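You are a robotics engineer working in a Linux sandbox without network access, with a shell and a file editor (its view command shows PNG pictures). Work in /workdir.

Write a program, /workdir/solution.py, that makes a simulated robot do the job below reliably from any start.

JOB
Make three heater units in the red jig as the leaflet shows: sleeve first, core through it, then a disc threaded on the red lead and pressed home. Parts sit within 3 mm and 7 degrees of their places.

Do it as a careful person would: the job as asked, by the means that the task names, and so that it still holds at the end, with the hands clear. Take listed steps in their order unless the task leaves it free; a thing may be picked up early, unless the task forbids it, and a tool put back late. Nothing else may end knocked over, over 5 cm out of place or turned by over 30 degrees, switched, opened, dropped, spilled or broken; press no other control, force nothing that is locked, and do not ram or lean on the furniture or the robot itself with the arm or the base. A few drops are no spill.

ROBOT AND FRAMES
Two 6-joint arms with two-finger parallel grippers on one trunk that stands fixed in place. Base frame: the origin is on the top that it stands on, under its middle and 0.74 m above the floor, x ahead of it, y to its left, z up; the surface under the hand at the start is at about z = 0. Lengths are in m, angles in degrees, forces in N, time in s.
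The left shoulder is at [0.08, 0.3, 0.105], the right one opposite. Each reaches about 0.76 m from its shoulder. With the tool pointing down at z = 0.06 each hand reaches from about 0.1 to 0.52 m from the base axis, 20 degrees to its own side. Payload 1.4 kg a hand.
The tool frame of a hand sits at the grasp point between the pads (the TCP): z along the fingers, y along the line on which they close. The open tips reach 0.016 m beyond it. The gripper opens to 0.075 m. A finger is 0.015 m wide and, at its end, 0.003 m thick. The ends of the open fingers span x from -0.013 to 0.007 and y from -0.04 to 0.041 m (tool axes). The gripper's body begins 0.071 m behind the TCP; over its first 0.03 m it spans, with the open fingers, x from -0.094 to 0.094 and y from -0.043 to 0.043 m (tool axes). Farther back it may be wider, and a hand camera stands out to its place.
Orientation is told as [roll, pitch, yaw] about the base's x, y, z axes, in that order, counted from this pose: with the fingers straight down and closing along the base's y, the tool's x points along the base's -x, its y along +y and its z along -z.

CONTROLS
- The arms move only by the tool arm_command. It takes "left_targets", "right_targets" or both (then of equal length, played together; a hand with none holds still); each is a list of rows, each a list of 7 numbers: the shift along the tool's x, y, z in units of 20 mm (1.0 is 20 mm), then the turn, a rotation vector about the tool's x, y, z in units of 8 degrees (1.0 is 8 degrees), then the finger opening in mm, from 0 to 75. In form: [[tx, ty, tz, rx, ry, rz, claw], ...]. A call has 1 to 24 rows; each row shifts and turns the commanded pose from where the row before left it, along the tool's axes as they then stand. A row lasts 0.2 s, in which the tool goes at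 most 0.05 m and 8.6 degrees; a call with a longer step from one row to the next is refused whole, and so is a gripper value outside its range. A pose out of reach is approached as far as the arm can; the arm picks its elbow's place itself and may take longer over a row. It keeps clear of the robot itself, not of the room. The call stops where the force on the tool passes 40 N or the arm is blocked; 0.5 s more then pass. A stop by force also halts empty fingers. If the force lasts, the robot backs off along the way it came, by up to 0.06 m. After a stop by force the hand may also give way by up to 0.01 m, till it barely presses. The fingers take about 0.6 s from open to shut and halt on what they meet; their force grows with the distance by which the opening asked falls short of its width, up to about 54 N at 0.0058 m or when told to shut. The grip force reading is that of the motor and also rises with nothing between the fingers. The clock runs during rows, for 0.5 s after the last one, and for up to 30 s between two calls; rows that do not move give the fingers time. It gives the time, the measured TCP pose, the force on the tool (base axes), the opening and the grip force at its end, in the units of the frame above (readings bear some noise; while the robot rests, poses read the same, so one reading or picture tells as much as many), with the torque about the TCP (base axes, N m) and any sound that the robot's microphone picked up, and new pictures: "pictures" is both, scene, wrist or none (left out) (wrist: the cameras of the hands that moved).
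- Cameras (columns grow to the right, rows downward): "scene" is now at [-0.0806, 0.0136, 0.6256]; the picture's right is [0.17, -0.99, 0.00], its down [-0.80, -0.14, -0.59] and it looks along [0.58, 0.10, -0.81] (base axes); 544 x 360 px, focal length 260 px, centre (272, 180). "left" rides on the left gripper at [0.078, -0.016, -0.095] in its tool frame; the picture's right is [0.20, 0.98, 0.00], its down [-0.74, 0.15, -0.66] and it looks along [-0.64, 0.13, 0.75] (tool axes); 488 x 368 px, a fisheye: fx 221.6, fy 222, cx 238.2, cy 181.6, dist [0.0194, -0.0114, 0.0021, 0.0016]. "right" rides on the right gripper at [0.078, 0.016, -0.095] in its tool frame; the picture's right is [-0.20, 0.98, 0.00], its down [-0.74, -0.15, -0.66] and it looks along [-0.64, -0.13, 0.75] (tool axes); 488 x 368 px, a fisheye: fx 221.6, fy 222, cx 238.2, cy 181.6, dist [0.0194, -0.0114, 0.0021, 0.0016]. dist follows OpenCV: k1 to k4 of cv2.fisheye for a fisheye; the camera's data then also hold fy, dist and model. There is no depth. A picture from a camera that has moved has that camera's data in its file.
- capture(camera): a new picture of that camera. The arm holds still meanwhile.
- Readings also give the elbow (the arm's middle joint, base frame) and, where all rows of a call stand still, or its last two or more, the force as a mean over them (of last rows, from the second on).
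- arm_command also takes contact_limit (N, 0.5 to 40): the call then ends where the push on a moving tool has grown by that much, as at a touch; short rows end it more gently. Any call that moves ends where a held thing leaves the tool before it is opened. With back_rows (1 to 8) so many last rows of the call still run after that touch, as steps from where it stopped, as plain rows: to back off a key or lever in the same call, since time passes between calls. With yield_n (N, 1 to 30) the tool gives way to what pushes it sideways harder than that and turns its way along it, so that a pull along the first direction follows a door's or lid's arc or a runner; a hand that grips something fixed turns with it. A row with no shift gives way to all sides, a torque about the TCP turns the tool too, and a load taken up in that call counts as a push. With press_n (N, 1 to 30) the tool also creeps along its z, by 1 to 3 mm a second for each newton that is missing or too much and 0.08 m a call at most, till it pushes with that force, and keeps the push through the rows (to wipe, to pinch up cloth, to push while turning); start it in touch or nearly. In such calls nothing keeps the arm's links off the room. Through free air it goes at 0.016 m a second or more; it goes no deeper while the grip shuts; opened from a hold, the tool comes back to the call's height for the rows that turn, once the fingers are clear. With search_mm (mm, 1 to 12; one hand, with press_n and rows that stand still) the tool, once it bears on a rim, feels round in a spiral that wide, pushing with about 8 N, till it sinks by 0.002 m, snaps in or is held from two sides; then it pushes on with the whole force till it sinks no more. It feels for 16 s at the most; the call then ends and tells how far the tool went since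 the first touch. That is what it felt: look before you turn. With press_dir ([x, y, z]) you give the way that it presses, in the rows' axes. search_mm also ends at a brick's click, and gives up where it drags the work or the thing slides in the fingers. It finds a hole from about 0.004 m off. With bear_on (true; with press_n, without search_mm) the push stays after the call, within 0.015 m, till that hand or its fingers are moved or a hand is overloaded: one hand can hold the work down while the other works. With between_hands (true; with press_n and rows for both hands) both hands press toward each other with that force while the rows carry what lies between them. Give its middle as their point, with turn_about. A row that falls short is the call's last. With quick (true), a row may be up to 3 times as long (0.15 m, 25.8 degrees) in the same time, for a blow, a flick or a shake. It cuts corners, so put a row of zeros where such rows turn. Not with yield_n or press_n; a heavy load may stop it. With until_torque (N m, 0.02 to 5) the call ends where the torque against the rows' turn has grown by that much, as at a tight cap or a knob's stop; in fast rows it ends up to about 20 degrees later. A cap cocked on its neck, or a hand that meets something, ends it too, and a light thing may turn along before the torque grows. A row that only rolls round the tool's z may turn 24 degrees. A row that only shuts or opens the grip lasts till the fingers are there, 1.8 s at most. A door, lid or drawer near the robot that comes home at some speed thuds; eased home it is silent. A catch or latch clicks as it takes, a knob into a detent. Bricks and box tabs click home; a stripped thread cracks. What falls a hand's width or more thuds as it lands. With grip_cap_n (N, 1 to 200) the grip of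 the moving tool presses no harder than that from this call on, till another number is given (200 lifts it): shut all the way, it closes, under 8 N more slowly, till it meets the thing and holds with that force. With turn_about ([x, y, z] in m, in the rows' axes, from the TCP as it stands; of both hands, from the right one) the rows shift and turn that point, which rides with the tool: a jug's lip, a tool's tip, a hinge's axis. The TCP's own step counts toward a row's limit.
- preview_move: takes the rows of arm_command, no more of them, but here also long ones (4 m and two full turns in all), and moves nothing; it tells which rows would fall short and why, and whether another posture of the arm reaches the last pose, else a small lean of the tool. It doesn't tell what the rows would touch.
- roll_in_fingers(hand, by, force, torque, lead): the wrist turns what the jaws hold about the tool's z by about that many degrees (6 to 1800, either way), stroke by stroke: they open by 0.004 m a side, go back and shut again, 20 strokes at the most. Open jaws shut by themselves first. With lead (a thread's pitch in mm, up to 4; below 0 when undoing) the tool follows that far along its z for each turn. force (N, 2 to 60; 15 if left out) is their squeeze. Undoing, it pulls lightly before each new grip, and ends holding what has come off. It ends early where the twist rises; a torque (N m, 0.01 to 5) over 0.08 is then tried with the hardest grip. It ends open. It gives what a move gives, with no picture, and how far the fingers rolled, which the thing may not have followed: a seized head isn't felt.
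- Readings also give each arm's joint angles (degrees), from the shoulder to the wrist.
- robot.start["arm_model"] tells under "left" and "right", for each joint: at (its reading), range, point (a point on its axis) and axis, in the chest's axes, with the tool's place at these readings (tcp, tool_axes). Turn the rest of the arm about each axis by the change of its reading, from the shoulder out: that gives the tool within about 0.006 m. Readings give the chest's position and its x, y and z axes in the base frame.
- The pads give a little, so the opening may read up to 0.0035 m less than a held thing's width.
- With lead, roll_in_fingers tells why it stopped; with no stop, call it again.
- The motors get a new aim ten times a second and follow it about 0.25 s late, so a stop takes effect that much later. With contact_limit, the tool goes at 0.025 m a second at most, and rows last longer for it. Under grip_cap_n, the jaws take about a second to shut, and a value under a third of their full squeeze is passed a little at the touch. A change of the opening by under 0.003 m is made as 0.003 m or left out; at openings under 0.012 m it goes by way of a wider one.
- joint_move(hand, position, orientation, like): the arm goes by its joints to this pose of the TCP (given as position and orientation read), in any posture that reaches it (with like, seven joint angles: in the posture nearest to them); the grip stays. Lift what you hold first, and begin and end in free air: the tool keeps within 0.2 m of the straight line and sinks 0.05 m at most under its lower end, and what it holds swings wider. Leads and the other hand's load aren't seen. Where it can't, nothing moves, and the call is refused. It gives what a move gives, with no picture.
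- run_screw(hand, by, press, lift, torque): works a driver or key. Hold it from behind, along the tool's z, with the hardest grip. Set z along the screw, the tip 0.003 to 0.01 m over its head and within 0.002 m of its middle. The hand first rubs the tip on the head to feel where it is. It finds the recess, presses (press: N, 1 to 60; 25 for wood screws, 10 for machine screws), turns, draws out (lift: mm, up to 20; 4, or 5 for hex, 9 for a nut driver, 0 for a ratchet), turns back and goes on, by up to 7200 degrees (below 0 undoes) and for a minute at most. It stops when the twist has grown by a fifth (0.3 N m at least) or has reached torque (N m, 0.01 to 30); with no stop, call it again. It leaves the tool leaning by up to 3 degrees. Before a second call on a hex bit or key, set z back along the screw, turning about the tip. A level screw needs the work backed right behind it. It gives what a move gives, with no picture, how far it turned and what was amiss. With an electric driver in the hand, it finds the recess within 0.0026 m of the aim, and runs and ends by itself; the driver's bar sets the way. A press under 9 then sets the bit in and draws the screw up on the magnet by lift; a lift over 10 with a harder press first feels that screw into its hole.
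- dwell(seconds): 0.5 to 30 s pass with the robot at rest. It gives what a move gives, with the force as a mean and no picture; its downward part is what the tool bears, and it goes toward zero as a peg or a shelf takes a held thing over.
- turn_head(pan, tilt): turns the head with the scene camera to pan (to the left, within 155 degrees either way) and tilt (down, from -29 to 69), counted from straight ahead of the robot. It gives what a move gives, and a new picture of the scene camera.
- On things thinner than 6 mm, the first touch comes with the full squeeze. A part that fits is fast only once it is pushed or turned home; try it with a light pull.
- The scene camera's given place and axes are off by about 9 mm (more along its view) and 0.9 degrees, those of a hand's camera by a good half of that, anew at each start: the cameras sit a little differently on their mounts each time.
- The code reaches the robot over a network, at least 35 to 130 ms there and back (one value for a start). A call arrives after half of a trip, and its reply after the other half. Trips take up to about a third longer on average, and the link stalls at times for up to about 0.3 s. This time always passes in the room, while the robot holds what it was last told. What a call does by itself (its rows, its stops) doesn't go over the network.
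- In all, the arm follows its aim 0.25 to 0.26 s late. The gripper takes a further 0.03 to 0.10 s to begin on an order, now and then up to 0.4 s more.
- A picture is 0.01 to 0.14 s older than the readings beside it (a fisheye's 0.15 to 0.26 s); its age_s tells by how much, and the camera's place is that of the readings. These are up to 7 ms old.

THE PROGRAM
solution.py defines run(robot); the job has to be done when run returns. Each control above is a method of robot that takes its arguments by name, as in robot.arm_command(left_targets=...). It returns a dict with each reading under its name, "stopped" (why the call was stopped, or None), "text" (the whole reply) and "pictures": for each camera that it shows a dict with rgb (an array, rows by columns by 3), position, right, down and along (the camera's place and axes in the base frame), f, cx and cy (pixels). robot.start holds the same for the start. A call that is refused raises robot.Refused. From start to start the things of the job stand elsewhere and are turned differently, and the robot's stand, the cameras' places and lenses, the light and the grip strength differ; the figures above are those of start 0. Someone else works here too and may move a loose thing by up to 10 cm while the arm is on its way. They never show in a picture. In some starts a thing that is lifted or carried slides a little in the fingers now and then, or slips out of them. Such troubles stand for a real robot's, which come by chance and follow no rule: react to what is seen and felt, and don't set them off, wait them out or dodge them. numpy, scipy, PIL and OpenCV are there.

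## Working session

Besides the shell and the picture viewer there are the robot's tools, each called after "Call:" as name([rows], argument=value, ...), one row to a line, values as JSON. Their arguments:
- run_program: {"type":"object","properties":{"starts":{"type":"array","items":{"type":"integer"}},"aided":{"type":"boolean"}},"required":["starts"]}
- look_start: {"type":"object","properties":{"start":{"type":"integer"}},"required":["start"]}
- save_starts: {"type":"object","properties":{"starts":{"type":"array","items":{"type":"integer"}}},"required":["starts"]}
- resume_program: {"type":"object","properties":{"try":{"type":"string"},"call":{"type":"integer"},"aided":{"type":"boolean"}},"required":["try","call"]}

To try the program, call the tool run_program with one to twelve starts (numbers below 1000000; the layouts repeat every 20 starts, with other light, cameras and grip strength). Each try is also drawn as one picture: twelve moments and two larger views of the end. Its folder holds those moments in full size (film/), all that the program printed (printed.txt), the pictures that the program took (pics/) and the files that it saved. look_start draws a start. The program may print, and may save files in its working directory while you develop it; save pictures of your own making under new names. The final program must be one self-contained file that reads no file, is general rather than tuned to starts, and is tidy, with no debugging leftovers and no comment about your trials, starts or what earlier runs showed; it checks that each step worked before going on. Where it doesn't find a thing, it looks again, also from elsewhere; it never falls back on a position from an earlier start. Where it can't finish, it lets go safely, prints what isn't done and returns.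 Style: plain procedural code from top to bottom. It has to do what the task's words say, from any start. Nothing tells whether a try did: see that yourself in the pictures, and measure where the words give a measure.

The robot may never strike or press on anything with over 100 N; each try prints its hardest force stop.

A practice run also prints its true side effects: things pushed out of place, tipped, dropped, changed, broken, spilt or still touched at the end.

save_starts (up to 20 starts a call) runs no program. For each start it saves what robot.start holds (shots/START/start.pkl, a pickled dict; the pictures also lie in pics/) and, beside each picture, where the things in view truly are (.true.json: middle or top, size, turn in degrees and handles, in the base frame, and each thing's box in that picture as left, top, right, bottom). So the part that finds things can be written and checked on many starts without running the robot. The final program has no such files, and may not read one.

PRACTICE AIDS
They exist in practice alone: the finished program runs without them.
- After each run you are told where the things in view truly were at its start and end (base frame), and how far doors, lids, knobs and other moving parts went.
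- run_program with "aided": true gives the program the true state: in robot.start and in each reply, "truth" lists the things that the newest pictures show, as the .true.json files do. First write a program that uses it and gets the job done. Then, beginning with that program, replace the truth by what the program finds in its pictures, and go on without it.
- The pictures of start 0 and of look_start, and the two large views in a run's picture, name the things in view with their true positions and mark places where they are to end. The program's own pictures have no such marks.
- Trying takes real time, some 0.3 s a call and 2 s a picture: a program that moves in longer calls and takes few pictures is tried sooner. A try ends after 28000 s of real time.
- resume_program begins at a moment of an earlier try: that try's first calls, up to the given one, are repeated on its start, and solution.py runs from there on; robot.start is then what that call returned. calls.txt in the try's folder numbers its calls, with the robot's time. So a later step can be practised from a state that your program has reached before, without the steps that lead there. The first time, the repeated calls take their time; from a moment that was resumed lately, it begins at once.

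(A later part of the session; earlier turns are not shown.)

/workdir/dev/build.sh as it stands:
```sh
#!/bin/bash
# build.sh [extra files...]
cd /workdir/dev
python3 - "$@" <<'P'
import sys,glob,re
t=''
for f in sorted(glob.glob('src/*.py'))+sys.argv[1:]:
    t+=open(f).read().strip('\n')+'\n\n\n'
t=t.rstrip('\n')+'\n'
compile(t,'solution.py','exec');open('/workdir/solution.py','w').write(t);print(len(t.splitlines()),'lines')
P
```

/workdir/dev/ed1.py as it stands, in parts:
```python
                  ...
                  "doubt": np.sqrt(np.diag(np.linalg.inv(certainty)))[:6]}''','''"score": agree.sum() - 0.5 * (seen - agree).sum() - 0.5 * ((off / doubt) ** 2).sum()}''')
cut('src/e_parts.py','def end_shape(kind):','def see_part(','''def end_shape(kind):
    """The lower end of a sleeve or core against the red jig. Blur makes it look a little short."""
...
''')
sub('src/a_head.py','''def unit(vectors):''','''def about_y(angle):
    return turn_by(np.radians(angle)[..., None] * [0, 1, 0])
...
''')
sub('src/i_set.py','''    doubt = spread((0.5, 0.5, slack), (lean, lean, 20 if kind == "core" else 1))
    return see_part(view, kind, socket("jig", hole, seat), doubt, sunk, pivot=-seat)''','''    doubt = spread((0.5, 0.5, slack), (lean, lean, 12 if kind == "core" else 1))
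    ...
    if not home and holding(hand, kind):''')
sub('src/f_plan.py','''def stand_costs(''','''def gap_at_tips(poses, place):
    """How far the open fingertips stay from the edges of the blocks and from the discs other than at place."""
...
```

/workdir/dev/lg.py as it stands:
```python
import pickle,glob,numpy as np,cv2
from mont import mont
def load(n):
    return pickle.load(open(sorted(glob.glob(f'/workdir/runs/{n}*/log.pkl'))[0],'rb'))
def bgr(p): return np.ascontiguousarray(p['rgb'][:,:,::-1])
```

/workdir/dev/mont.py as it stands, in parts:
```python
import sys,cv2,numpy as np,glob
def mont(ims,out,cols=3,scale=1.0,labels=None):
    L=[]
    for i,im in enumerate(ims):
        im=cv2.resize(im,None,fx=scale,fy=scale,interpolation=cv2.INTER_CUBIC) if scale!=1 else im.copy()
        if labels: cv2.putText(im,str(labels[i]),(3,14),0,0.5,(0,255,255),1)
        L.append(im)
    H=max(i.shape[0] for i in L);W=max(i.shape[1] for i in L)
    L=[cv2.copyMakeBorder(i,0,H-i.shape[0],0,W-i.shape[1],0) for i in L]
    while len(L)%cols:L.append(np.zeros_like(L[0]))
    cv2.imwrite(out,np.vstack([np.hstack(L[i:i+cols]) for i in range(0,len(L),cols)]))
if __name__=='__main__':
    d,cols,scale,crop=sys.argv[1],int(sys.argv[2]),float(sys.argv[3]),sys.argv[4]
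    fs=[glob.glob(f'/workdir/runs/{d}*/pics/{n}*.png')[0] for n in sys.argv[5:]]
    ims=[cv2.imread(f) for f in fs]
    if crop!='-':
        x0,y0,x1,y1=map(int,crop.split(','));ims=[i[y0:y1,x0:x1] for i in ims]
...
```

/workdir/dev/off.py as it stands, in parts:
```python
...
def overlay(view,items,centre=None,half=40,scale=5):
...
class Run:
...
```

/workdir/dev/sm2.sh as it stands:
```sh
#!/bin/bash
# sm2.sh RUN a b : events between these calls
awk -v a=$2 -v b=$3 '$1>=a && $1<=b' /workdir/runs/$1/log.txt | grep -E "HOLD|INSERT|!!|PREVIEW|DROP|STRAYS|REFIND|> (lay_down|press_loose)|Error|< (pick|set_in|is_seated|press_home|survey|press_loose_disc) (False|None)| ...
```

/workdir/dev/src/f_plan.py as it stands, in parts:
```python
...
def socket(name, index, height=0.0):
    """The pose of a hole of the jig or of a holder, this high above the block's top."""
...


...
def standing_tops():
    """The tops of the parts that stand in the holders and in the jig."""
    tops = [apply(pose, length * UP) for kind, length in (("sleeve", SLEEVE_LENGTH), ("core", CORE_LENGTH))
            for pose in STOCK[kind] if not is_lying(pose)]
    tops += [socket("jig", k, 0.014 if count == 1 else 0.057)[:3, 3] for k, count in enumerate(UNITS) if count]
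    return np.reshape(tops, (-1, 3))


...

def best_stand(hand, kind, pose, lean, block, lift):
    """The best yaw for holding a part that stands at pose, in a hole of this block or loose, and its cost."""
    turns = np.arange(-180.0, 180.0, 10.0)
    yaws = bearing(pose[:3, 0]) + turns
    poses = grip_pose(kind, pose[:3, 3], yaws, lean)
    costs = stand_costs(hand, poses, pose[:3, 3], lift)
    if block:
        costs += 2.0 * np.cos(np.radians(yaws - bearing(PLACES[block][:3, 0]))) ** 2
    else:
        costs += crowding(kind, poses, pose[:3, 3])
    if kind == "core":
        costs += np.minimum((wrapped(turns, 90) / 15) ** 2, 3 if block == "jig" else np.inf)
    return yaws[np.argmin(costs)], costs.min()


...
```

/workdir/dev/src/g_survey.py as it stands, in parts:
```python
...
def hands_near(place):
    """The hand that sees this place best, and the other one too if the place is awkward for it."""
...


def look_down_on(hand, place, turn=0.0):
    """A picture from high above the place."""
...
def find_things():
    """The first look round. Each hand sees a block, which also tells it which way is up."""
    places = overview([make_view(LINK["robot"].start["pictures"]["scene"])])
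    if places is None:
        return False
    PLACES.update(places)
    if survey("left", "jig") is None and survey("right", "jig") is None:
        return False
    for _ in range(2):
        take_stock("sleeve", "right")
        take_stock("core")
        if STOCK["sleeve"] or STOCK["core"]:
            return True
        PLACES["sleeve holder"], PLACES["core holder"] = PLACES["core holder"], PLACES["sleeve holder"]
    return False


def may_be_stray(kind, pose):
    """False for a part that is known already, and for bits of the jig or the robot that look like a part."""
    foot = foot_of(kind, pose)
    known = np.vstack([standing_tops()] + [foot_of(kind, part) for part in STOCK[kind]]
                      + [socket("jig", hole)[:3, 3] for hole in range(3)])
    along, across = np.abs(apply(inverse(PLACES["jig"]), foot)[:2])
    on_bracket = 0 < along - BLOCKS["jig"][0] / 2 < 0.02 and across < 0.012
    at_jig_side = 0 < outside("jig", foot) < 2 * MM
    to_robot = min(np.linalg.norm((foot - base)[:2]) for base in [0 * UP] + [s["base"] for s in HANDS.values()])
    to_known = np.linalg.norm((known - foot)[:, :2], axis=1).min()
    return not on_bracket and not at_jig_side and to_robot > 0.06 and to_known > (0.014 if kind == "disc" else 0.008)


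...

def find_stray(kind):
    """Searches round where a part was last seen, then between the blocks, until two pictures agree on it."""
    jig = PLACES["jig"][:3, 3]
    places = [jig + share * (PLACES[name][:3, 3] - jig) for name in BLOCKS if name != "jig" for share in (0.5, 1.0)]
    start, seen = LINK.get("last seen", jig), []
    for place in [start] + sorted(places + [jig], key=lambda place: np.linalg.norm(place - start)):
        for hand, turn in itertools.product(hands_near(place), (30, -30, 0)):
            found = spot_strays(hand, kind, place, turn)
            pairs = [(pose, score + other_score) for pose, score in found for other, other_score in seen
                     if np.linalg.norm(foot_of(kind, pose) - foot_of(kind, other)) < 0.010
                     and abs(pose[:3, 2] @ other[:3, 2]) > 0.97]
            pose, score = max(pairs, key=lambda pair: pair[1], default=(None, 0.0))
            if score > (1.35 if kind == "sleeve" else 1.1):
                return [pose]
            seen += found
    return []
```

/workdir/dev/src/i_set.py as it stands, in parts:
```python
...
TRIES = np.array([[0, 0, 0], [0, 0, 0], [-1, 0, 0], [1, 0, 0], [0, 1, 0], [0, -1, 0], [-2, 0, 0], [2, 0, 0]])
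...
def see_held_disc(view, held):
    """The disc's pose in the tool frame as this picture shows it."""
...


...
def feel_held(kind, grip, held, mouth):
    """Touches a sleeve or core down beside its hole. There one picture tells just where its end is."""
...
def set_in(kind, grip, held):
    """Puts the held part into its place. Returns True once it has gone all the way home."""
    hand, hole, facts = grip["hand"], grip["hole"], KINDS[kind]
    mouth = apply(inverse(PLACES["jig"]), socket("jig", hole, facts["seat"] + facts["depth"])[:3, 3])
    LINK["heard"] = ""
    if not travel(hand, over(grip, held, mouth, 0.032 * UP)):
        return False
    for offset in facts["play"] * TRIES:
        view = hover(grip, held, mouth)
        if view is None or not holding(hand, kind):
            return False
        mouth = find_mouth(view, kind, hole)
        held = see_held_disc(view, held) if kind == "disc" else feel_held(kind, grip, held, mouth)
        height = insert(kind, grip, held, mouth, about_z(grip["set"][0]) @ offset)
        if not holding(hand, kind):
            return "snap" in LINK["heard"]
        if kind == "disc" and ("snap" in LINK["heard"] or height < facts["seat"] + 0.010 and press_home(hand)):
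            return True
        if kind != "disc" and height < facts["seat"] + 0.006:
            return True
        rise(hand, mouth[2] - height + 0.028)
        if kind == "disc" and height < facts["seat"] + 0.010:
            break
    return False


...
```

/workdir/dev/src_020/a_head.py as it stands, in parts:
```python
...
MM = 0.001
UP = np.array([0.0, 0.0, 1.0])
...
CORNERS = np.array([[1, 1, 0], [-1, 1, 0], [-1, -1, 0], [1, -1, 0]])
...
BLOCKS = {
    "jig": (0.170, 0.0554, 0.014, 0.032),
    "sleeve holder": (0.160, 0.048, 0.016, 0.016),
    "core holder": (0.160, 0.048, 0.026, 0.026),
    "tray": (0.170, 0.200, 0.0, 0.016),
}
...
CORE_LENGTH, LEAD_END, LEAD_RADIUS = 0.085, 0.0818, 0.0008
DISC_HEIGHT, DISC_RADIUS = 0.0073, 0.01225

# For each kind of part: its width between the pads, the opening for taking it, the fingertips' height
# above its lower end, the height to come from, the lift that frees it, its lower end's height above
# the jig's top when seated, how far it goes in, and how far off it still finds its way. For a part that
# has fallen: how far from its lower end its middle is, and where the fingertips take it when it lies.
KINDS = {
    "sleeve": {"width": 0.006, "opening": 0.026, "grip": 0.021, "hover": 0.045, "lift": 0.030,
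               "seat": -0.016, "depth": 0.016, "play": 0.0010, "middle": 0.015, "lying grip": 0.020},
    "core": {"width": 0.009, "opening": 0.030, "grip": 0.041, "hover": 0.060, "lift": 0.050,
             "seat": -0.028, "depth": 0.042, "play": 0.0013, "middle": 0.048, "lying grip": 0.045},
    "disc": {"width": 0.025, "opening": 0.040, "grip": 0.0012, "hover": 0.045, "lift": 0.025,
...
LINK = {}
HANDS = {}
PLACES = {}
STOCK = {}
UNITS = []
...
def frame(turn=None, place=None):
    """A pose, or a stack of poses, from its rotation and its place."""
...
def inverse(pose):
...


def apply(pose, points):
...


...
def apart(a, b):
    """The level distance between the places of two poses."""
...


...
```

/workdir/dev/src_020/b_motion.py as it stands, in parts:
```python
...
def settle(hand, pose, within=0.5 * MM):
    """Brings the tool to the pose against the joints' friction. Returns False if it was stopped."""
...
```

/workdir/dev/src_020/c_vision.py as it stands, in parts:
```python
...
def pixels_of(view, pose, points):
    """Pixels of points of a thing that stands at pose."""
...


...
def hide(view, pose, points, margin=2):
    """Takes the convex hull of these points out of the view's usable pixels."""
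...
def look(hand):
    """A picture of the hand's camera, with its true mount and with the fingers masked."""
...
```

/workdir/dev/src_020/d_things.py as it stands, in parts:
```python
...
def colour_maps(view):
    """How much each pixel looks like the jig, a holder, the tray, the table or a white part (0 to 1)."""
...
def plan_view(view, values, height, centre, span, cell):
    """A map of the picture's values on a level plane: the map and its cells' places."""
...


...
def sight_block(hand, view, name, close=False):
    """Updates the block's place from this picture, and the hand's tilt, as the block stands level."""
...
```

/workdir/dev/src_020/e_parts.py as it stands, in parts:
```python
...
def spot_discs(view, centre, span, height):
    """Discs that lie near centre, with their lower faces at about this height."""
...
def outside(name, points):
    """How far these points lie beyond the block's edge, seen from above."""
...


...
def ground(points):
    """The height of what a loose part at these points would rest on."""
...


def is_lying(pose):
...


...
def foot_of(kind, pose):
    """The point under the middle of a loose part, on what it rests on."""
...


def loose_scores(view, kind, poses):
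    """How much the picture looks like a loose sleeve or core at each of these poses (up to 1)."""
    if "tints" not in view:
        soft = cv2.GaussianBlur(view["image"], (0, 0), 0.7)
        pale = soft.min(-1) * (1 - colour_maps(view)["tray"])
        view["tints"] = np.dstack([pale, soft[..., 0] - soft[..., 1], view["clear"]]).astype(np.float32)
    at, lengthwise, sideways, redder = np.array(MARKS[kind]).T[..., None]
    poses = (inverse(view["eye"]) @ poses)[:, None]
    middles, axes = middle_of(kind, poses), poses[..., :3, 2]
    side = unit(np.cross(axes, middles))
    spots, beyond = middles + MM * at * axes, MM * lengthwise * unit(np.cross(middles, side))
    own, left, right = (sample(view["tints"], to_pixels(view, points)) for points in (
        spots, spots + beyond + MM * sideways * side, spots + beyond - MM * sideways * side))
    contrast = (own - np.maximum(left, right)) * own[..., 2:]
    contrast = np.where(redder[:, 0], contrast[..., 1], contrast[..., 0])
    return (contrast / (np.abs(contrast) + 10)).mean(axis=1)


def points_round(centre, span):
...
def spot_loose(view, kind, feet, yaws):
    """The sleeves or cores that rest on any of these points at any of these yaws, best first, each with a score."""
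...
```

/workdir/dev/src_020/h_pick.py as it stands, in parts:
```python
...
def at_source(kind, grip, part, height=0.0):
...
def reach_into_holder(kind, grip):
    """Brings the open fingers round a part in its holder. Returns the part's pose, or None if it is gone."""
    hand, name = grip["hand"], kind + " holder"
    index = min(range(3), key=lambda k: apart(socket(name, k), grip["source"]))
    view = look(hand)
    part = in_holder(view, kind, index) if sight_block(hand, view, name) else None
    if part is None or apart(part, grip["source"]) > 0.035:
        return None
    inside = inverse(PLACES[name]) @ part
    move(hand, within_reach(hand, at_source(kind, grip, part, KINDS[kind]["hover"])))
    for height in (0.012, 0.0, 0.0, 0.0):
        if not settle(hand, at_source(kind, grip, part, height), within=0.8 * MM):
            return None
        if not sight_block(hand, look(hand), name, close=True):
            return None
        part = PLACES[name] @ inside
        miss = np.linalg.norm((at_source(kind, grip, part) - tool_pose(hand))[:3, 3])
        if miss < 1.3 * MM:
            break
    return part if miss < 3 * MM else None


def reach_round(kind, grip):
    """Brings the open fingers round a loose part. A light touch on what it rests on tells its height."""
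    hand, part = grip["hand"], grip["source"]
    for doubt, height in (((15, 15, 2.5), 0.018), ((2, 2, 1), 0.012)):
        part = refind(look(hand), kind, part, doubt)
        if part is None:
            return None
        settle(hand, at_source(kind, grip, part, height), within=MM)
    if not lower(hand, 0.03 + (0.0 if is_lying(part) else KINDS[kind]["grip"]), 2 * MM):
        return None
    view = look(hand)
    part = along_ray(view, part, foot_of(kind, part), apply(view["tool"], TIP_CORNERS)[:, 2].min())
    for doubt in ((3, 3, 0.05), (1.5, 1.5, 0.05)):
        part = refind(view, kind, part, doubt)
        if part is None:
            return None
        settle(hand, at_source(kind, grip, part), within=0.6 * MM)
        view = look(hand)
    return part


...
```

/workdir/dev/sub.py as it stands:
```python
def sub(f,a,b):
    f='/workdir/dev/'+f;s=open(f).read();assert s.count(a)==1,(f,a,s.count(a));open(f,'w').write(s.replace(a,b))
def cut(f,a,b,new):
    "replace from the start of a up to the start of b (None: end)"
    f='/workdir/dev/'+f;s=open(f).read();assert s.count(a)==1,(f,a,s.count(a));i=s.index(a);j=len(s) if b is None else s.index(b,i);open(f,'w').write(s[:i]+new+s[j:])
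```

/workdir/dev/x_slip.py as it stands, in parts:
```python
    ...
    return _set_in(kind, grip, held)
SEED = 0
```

```bash
cd /workdir/dev; python3 - <<'P'
from sub import *
f='src/g_survey.py'
cut(f,'def may_be_stray','def find_stray','''def hide_known(view, radius):
    """Masks the jig's brackets and the parts in the jig and the holders, which could pass for fallen parts."""
    def hide_box(pose, half_width, height):
        hide(view, pose, np.vstack([CORNERS * half_width, CORNERS * half_width + height * UP]))

    for side in (-1, 1):
        hide_box(PLACES["jig"] @ frame(None, [side * 0.095, 0.0, -BLOCKS["jig"][3]]), 0.011, 0.008)
    for hole, count in enumerate(UNITS):
        hide_box(socket("jig", hole), radius if count else 2 * MM, STANDING[count])
    for kind, height in (("sleeve", 0.018), ("core", 0.063)):
        for part in STOCK[kind]:
            hide_box(socket(kind + " holder", holder_hole(kind, part)), 5 * MM, height)


def lies_in_the_open(view, foot):
    """True if the picture shows, round this point, the surface that a part there would rest on."""
    surface = next((name for name in BLOCKS if outside(name, foot) < 0), "table")
    return plan_view(view, colour_maps(view)[surface], foot[2], foot, 0.022, 2 * MM)[0].mean() > 0.45


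def spot_strays(hand, kind, place, turn):
    """Looks down on a place for fallen parts. Returns their poses, each with a score."""
    view, feet = look_down_on(hand, place, turn), points_round(place * [1, 1, 0], 0.13)
    for name in ("sleeve holder", "core holder", "jig"):
        if outside(name, place) < 0.08:
            sight_block(hand, view, name)
    hide_known(view, DISC_RADIUS if kind == "disc" else 5 * MM)
    if kind == "disc":
        found = [(disc, 1.0) for level in [0.0, *map(floor_on, BLOCKS)] for disc in spot_discs(view, place, 0.15, level)
                 if ground(disc[:3, 3]) == level and all(apart(disc, other) > 0.02 for other in STOCK[kind])]
    else:
        feet[:, 2] = ground(feet)
        found = spot_loose(view, kind, feet, np.arange(0, 360, 2.5) if kind == "core" else np.arange(0, 180, 5.0))
        found += spot_loose(view, kind, feet, [None]) if kind == "sleeve" else []
    return [(pose, score) for pose, score in found if lies_in_the_open(view, foot_of(kind, pose))]


''')
f='src/f_plan.py'
sub(f,'''socket("jig", k, 0.014 if count == 1 else 0.057)''','''socket("jig", k, STANDING[count])''')
sub(f,'''def best_stand''','''def holder_hole(kind, part):
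    return min(range(3), key=lambda k: apart(socket(kind + " holder", k), part))


def best_stand''')
sub('src/a_head.py','''DISC_HEIGHT, DISC_RADIUS = 0.0073, 0.01225
''','''DISC_HEIGHT, DISC_RADIUS = 0.0073, 0.01225

# How far a unit stands out of the jig with none, one, two and three of its parts.
STANDING = (0.0, 0.014, 0.057, 0.057)
''')
sub('src/h_pick.py','''    index = min(range(3), key=lambda k: apart(socket(name, k), grip["source"]))
''','''    index = holder_hole(kind, grip["source"])
''')
P
python3 t_stray.py
python3 - <<'P'
from sub import *
sub('src/e_parts.py','''    contrast = np.where(redder[:, 0], contrast[..., 1], contrast[..., 0])
''','''    contrast = np.where(redder[:, 0], contrast[..., 1], contrast[..., 0]) - 0.2 * np.abs(left - right)[..., 1]
''')
P
python3 t_stray.py
```

```text
sleeve hit 61 [0.4  0.58 0.66 0.8  0.94 0.94 0.95]
sleeve false 332 [0.4  0.43 0.48 0.54 0.6  0.67 0.9 ]
sleeve miss 11 [0. 0. 0. 0. 0. 0. 0.]
core hit 71 [0.43 0.54 0.8  0.85 0.88 0.89 0.91]
core false 228 [0.4  0.42 0.47 0.53 0.6  0.63 0.87]
core miss 28 [0. 0. 0. 0. 0. 0. 0.]
sleeve hit 56 [0.48 0.56 0.68 0.81 0.94 0.94 0.95]
sleeve false 131 [0.4  0.43 0.46 0.52 0.62 0.7  0.9 ]
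sleeve miss 16 [0. 0. 0. 0. 0. 0. 0.]
core hit 72 [0.4  0.54 0.8  0.85 0.88 0.89 0.91]
core false 181 [0.4  0.43 0.48 0.54 0.6  0.63 0.87]
core miss 27 [0. 0. 0. 0. 0. 0. 0.]
```

```bash
cd /workdir/dev; cat > t_st2.py <<'P'
from off import *
from mont import mont
import sys
out=pickle.load(open('/tmp/stray.pkl','rb'));ims=[];labs=[];seen=[]
def add(o,lab):
    R=Run(o[0]);v=R.view(o[1]);p=pixels_of(v,np.eye(4),np.array(o[5]))
    im=overlay(v,[],p,40,2.5);ims.append(im);labs.append(lab)
for w,sel in (('false',lambda o:o[4]>0.66),('hit',lambda o:o[4]<0.7),('miss',lambda o:True)):
    k=0
    for o in sorted([o for o in out if o[3]==w and sel(o)],key=lambda o:-o[4]):
        if sum(s[0]==o[0] and s[3]==w and np.linalg.norm((np.array(s[5])-o[5])[:2])<0.02 for s in seen)>=(1 if w=='false' else 2): continue
        seen.append(o);add(o,'%s%s %.2f %s:%d'%(w[0],o[2][0],o[4],o[0][2]+o[0][9:],o[1]));k+=1
        if k>=(18 if w=='false' else 9 if w=='hit' else 18):break
mont(ims,'/workdir/v/a.png',9,1,labs)
P
python3 t_st2.py
```

```text
(no output)
```

View /workdir/v/a.png

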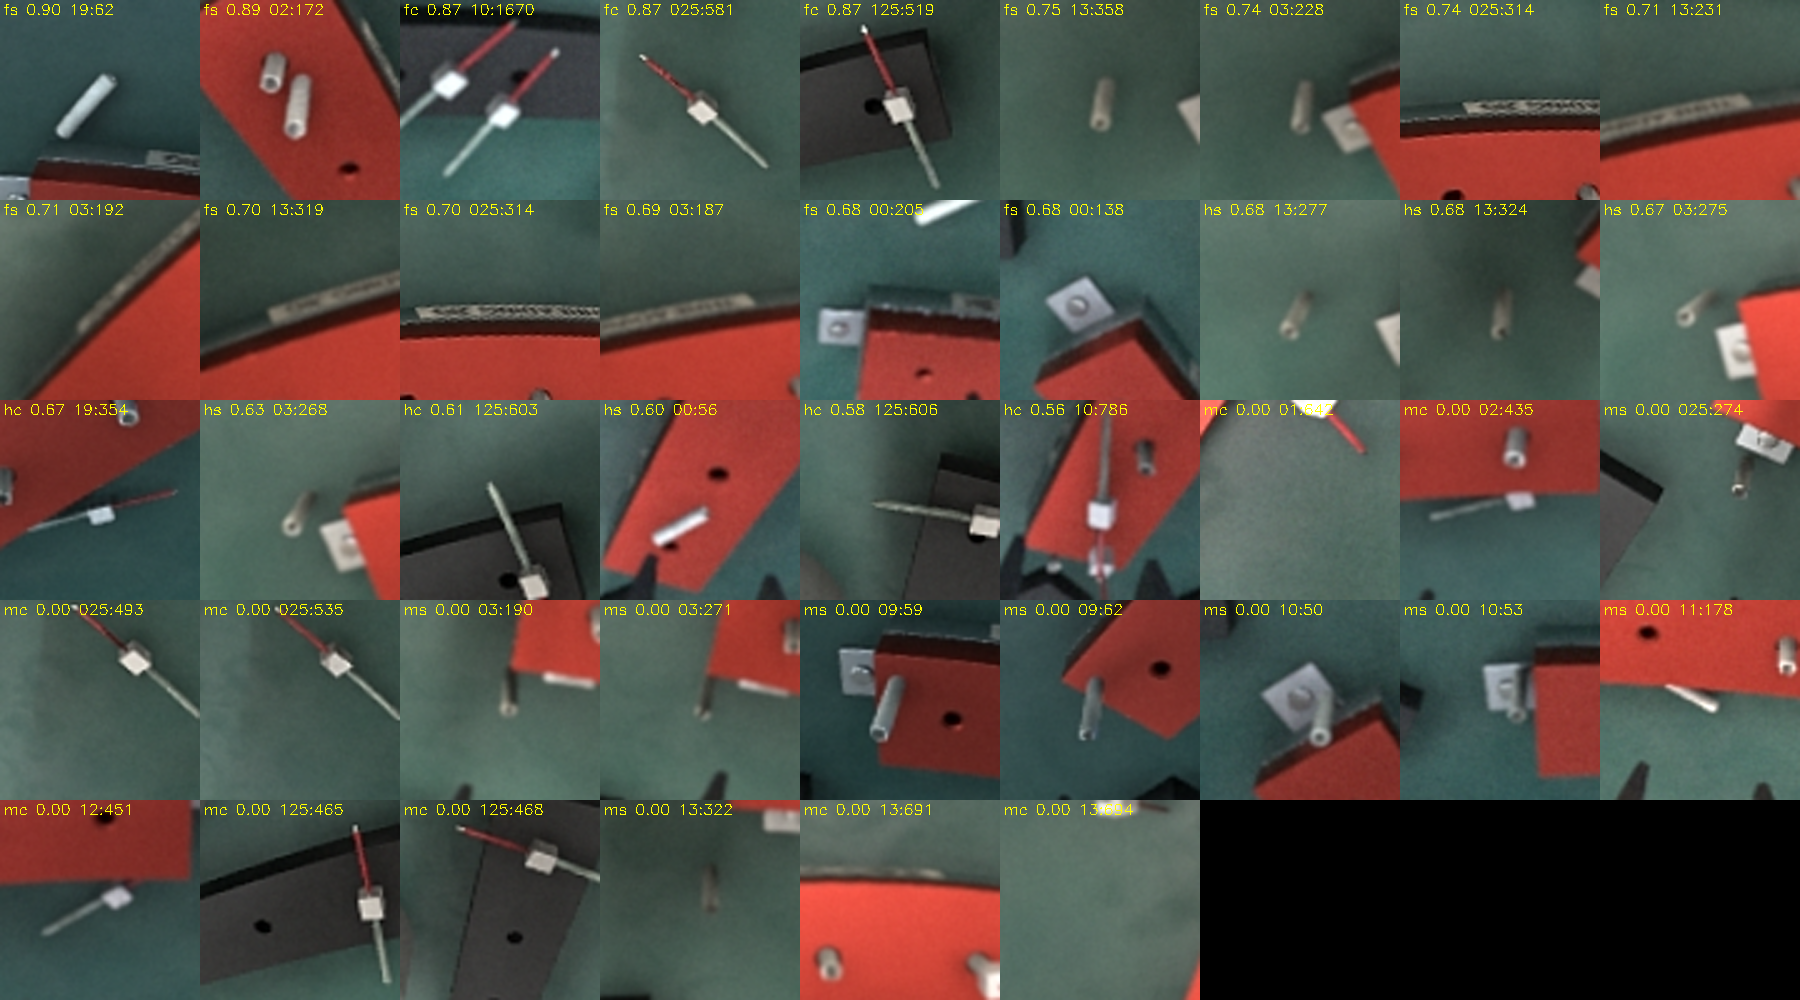

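```bash
cd /workdir/dev; python3 - <<'P'
from sub import *
f='src/g_survey.py'
cut(f,'def hide_known','def spot_strays','''def hide_post(view, pose, half_width, height):
    hide(view, pose, np.vstack([CORNERS * half_width, CORNERS * half_width + height * UP]))


def hide_known(view, radius):
    """Masks what could pass for a fallen part: the jig's label and brackets, and the parts that stand in holes."""
    length, width, _, top = BLOCKS["jig"]
    side = np.sign(apply(inverse(PLACES["jig"]), view["eye"][:3, 3])[1])
    hide(view, PLACES["jig"], list(itertools.product((-0.3 * length, 0.3 * length), (side * width / 2,), (-top, -0.018))))
    for end in (-1, 1):
        hide_post(view, PLACES["jig"] @ frame(None, [end * (length / 2 + 0.010), 0.0, -top]), 0.012, 0.008)
    for hole, count in enumerate(UNITS):
        hide_post(view, socket("jig", hole), radius if count else 2 * MM, STANDING[count])
    for kind, height in (("sleeve", 0.018), ("core", 0.063)):
        for part in STOCK[kind]:
            hide_post(view, socket(kind + " holder", holder_hole(kind, part)), 5 * MM, height)


def block_under(point):
    return next((name for name in BLOCKS if outside(name, point) < 0), None)


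def lies_in_the_open(view, foot):
    """True if the picture shows, round this point, the surface that a part there would rest on."""
    return plan_view(view, colour_maps(view)[block_under(foot) or "table"], foot[2], foot, 0.022, 2 * MM)[0].mean() > 0.25


''')
sub(f,'''    hide(view, PLACES["jig"], list(itertools.product((-0.3 * length, 0.3 * length), (side * width / 2,), (-top, -0.018))))
''','''    if abs(side) > width / 2:
        hide(view, PLACES["jig"], list(itertools.product((-0.05, 0.05), (np.sign(side) * width / 2,), (-top, -0.016))))
''')
sub(f,'''    side = np.sign(apply(inverse(PLACES["jig"]), view["eye"][:3, 3])[1])''','''    side = apply(inverse(PLACES["jig"]), view["eye"][:3, 3])[1]''')
sub(f,'''    return plan_view(view, colour_maps(view)[block_under(foot) or "table"], foot[2], foot, 0.022, 2 * MM)[0].mean() > 0.25''',
'''    surface = colour_maps(view)[block_under(foot) or "table"]
    return plan_view(view, surface, foot[2], foot, 0.022, 2 * MM)[0].mean() > 0.25''')
cut(f,'''    start, seen = LINK.get''',None,'''    start, seen, pairs = LINK["last seen"], [], []
    for count, place in enumerate([start] + sorted(places + [jig], key=lambda place: np.linalg.norm(place - start))):
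        for hand, turn in itertools.product(hands_near(place), (30, -30, 0)):
            found = spot_strays(hand, kind, place, turn)
            pairs += [(pose, score + other_score) for pose, score in found for other, other_score in seen
                      if np.linalg.norm(foot_of(kind, pose) - foot_of(kind, other)) < 0.010
                      and abs(pose[:3, 2] @ other[:3, 2]) > 0.97]
            seen += found
            pose, score = max(pairs, key=lambda pair: pair[1], default=(None, 0.0))
            if score > (1.5, 1.35, 1.2)[min(count, 2)]:
                return [pose]
    return []
''')
sub(f,'''    PLACES.update(places)
''','''    PLACES.update(places)
    LINK["last seen"] = places["jig"][:3, 3]
''')
f='src/h_pick.py'
sub(f,'''    hand, part = grip["hand"], grip["source"]
    for doubt, height in (((15, 15, 2.5), 0.018), ((2, 2, 1), 0.012)):''','''    hand, part = grip["hand"], grip["source"]
    block = block_under(foot_of(kind, part))
    if block not in (None, "tray"):
        inside = inverse(PLACES[block]) @ part
        if sight_block(hand, look(hand), block):
            part = PLACES[block] @ inside
            settle(hand, at_source(kind, grip, part, KINDS[kind]["hover"]), within=3 * MM)
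    for doubt, height in (((15, 15, 2.5), 0.018), ((2, 2, 1), 0.012)):''')
f='src/i_set.py'
sub(f,'''    for offset in facts["play"] * TRIES:''','''    raised = is_lying(grip["source"])
    for offset in facts["play"] * (TRIES[1:4] if raised else TRIES):''')
sub(f,'''        held = see_held_disc(view, held) if kind == "disc" else feel_held(kind, grip, held, mouth)
''','''        if not raised:
            held = see_held_disc(view, held) if kind == "disc" else feel_held(kind, grip, held, mouth)
''')
P
python3 t_stray.py; python3 t_st2.py
```

```text
sleeve hit 58 [0.42 0.54 0.67 0.81 0.94 0.94 0.95]
sleeve false 117 [0.4  0.43 0.48 0.55 0.65 0.69 0.9 ]
sleeve miss 14 [0. 0. 0. 0. 0. 0. 0.]
core hit 74 [0.4  0.53 0.78 0.85 0.88 0.89 0.91]
core false 199 [0.4  0.43 0.48 0.55 0.6  0.73 0.87]
core miss 25 [0. 0. 0. 0. 0. 0. 0.]
```

View /workdir/v/a.png

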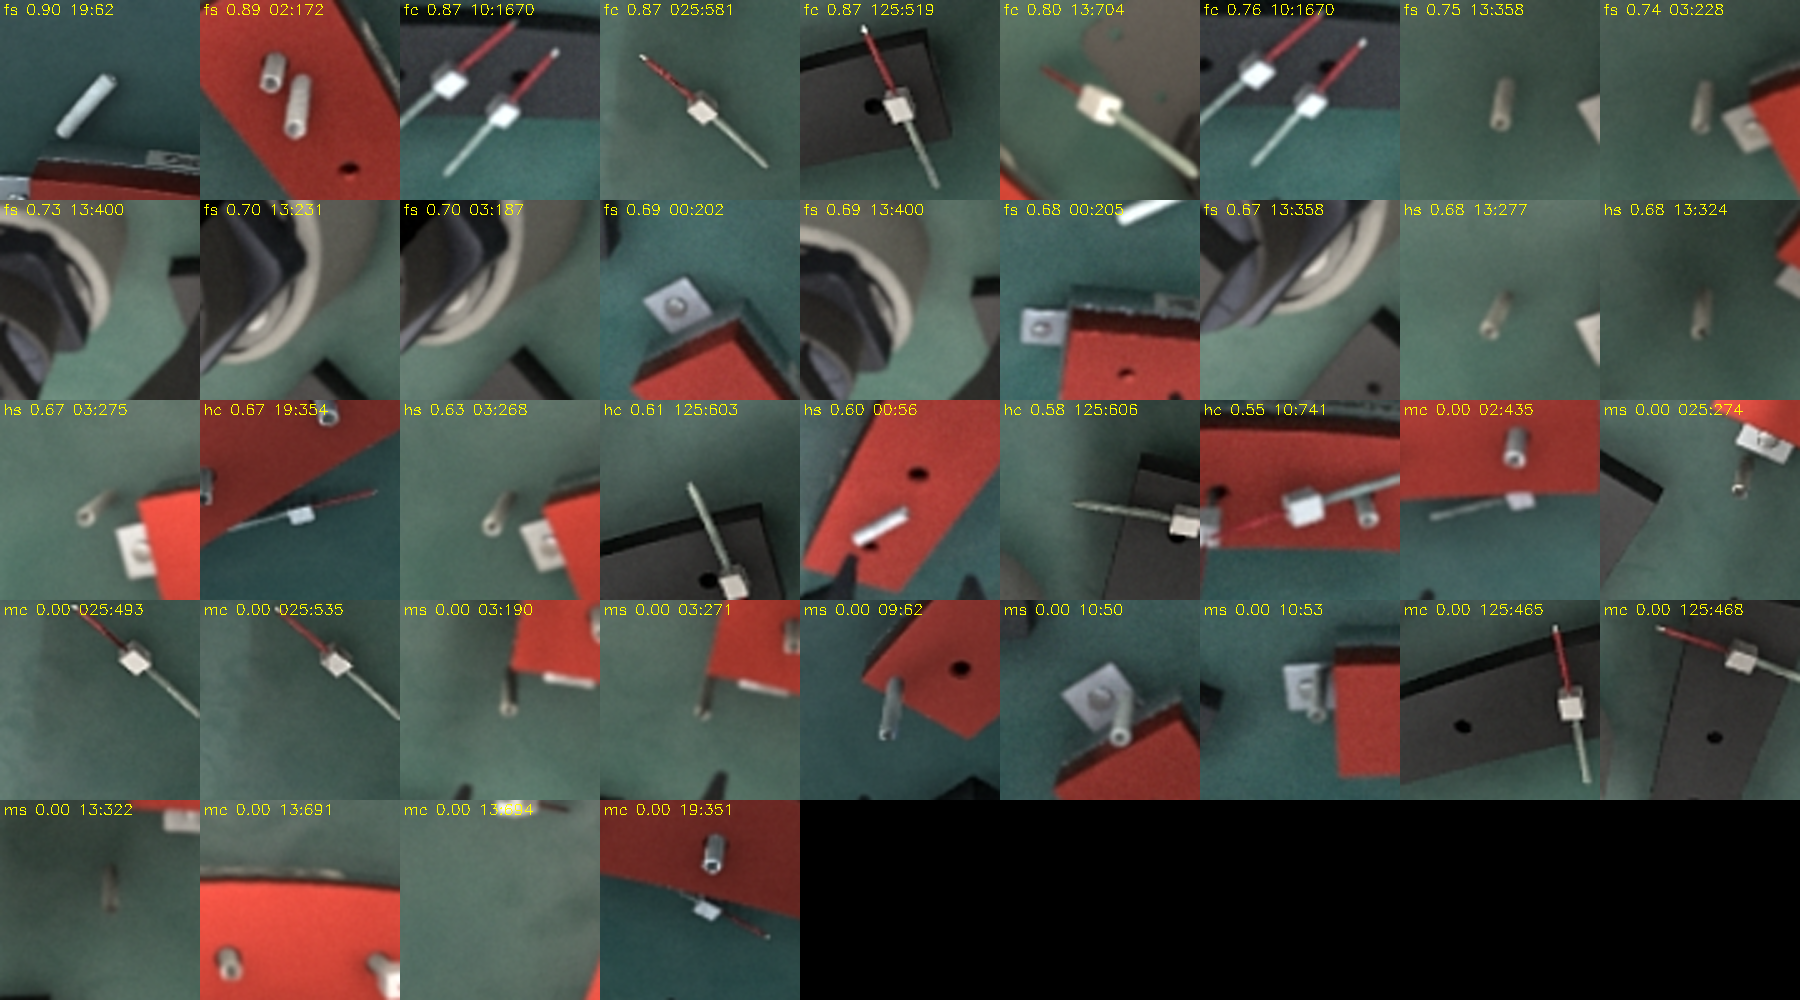

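```bash
cd /workdir/dev; python3 - <<'P'
from sub import *
f='src/g_survey.py'
sub(f,'''    """True if the picture shows, round this point, the surface that a part there would rest on."""
    surface = colour_maps(view)[block_under(foot) or "table"]
    return plan_view(view, surface, foot[2], foot, 0.022, 2 * MM)[0].mean() > 0.25''',
'''    """True if this point is clear of the robot, and the picture shows round it the surface that should be there."""
    surface = colour_maps(view)[block_under(foot) or "table"]
    to_robot = min(np.linalg.norm((foot - state["base"])[:2]) for state in HANDS.values())
    return to_robot > 0.09 and plan_view(view, surface, foot[2], foot, 0.022, 2 * MM)[0].mean() > 0.25''')
P
n=$(grep "DROP core" ../runs/021_start0/log.txt | awk '{print $1}'); N=400 W=120 ./sm2.sh 021_start0 $((n-70)) 1800 | grep -v "REFIND\|HOLD\|STRAYS" | head -50
```

```text
642 INSERT core above seat -0.5 set [-0.6 15] miss [0.3 0.12] F [-1.2 0.2 10.7] true [327. 34.] z4 tilt 1
646 < grip {cost:1.2 hand:right pick:[-12.1 20] hole:1 set:[9.1 20]}
651 < grip {cost:1.4 hand:right pick:[-17.9 20] hole:1 set:[9.1 20]}
663 DROP core <314.6 -12.9 171.5|y-171.9 z18.5,5.6>
663 < set_in False
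673 < is_seated False
682 < grip {cost:22.0 hand:left pick:[-60 15]}
715 LAY
743 < grip {cost:25 hand:left pick:[-65 5]}
790 < grip {cost:6.1 hand:right pick:[-62.5 -42] hole:1 set:[0.6 48] way:0}
856 INSERT core above seat 23.4 set [0.6 48] miss [5.7 0.94] F [-2.3 0.3 8.8] true [324. -19.] z30 tilt 20
902 INSERT core above seat 23.0 set [0.6 48] miss [4.2 0.28] F [-3.3 0. 7.9] true [322. -19.] z30 tilt 20
949 INSERT core offset [-1.3 -0.0 0. ] above seat 23.1 set [0.6 48] miss [3.6 1.41] F [-2.7 -0.3 8.3] true [322. -18.] z
993 INSERT core offset [1.3 0.0 0. ] above seat 22.8 set [0.6 48] miss [6.9 1.42] F [-3.5 -1.2 8.1] true [325. -18.] z30
1033 INSERT core offset [-0.0 1.3 0. ] above seat 23.0 set [0.6 48] miss [5.3 1.56] F [-2.4 -0.7 8.1] true [324. -18.] z
1078 INSERT core offset [0.0 -1.3 0. ] above seat 23.0 set [0.6 48] miss [5.4 -0.31] F [-2.6 -0.3 7.6] true [324. -20.] 
1123 INSERT core offset [-2.6 -0.0 0. ] above seat 22.7 set [0.6 48] miss [0.3 0.12] F [-3.8 -0.7 9.5] true [319. -19.] 
1162 INSERT core offset [2.6 0.0 0. ] above seat 23.4 set [0.6 48] miss [7.4 1.34] F [-2. -0.8 7.9] true [327. -18.] z30
1163 < set_in False
1163 LAY
1191 < is_seated False
1198 < grip {cost:5.8 hand:right pick:[-57.5 -42] hole:1 set:[-270.6 48] way:0}
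1271 INSERT core above seat 20.1 set [-270.6 48] miss [2.7 8.09] F [-0.2 -3. 8.8] true [329. -12.] z29 tilt 31
1328 INSERT core above seat 20.2 set [-270.6 48] miss [2.8 6.27] F [-0.6 -3.6 8.2] true [329. -14.] z29 tilt 31
1384 INSERT core offset [-0.0 -1.3 0. ] above seat 20.7 set [-270.6 48] miss [1.5 4.29] F [0.1 -2.8 8.1] true [328. -15.
1430 INSERT core offset [0.0 1.3 0. ] above seat 20.3 set [-270.6 48] miss [2.4 9.28] F [-0.9 -2.6 7.9] true [329. -11.]
1484 INSERT core offset [-1.3 0.0 0. ] above seat 19.7 set [-270.6 48] miss [0.1 8.32] F [-1.1 -3. 9.3] true [327. -12.]
1536 INSERT core offset [1.3 -0.0 0. ] above seat 19.8 set [-270.6 48] miss [3.7 5.27] F [-0.7 -3.9 8.3] true [330. -14.
1588 INSERT core offset [-0.0 -2.6 0. ] above seat 20.2 set [-270.6 48] miss [2.2 3.96] F [-0.5 -2.9 7.7] true [329. -15
1639 INSERT core offset [0.0 2.6 0. ] above seat 20.1 set [-270.6 48] miss [2.6 11.38] F [-0.5 -3.8 9. ] true [329. -9.]
1640 < set_in False
1640 LAY
1663 < is_seated False
1670 < grip {cost:6.2 hand:right pick:[110 -42] hole:1 set:[29.3 48] way:0}
1766 INSERT core above seat -1.3 set [29.3 48] miss [2.4 -0.37] F [-5.8 -4.3 10.3] true [328. -19.] z4 tilt 1
1774 < grip {cost:0.7 hand:left pick:[-10.0 20] hole:1 set:[-0.1 20]}
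```

```bash
cd /workdir/dev; sed -i 's/^SEED = 0/SEED = 100/' x_slip.py; ./build.sh x_slip.py debug.py
```

```text
1732 lines
```

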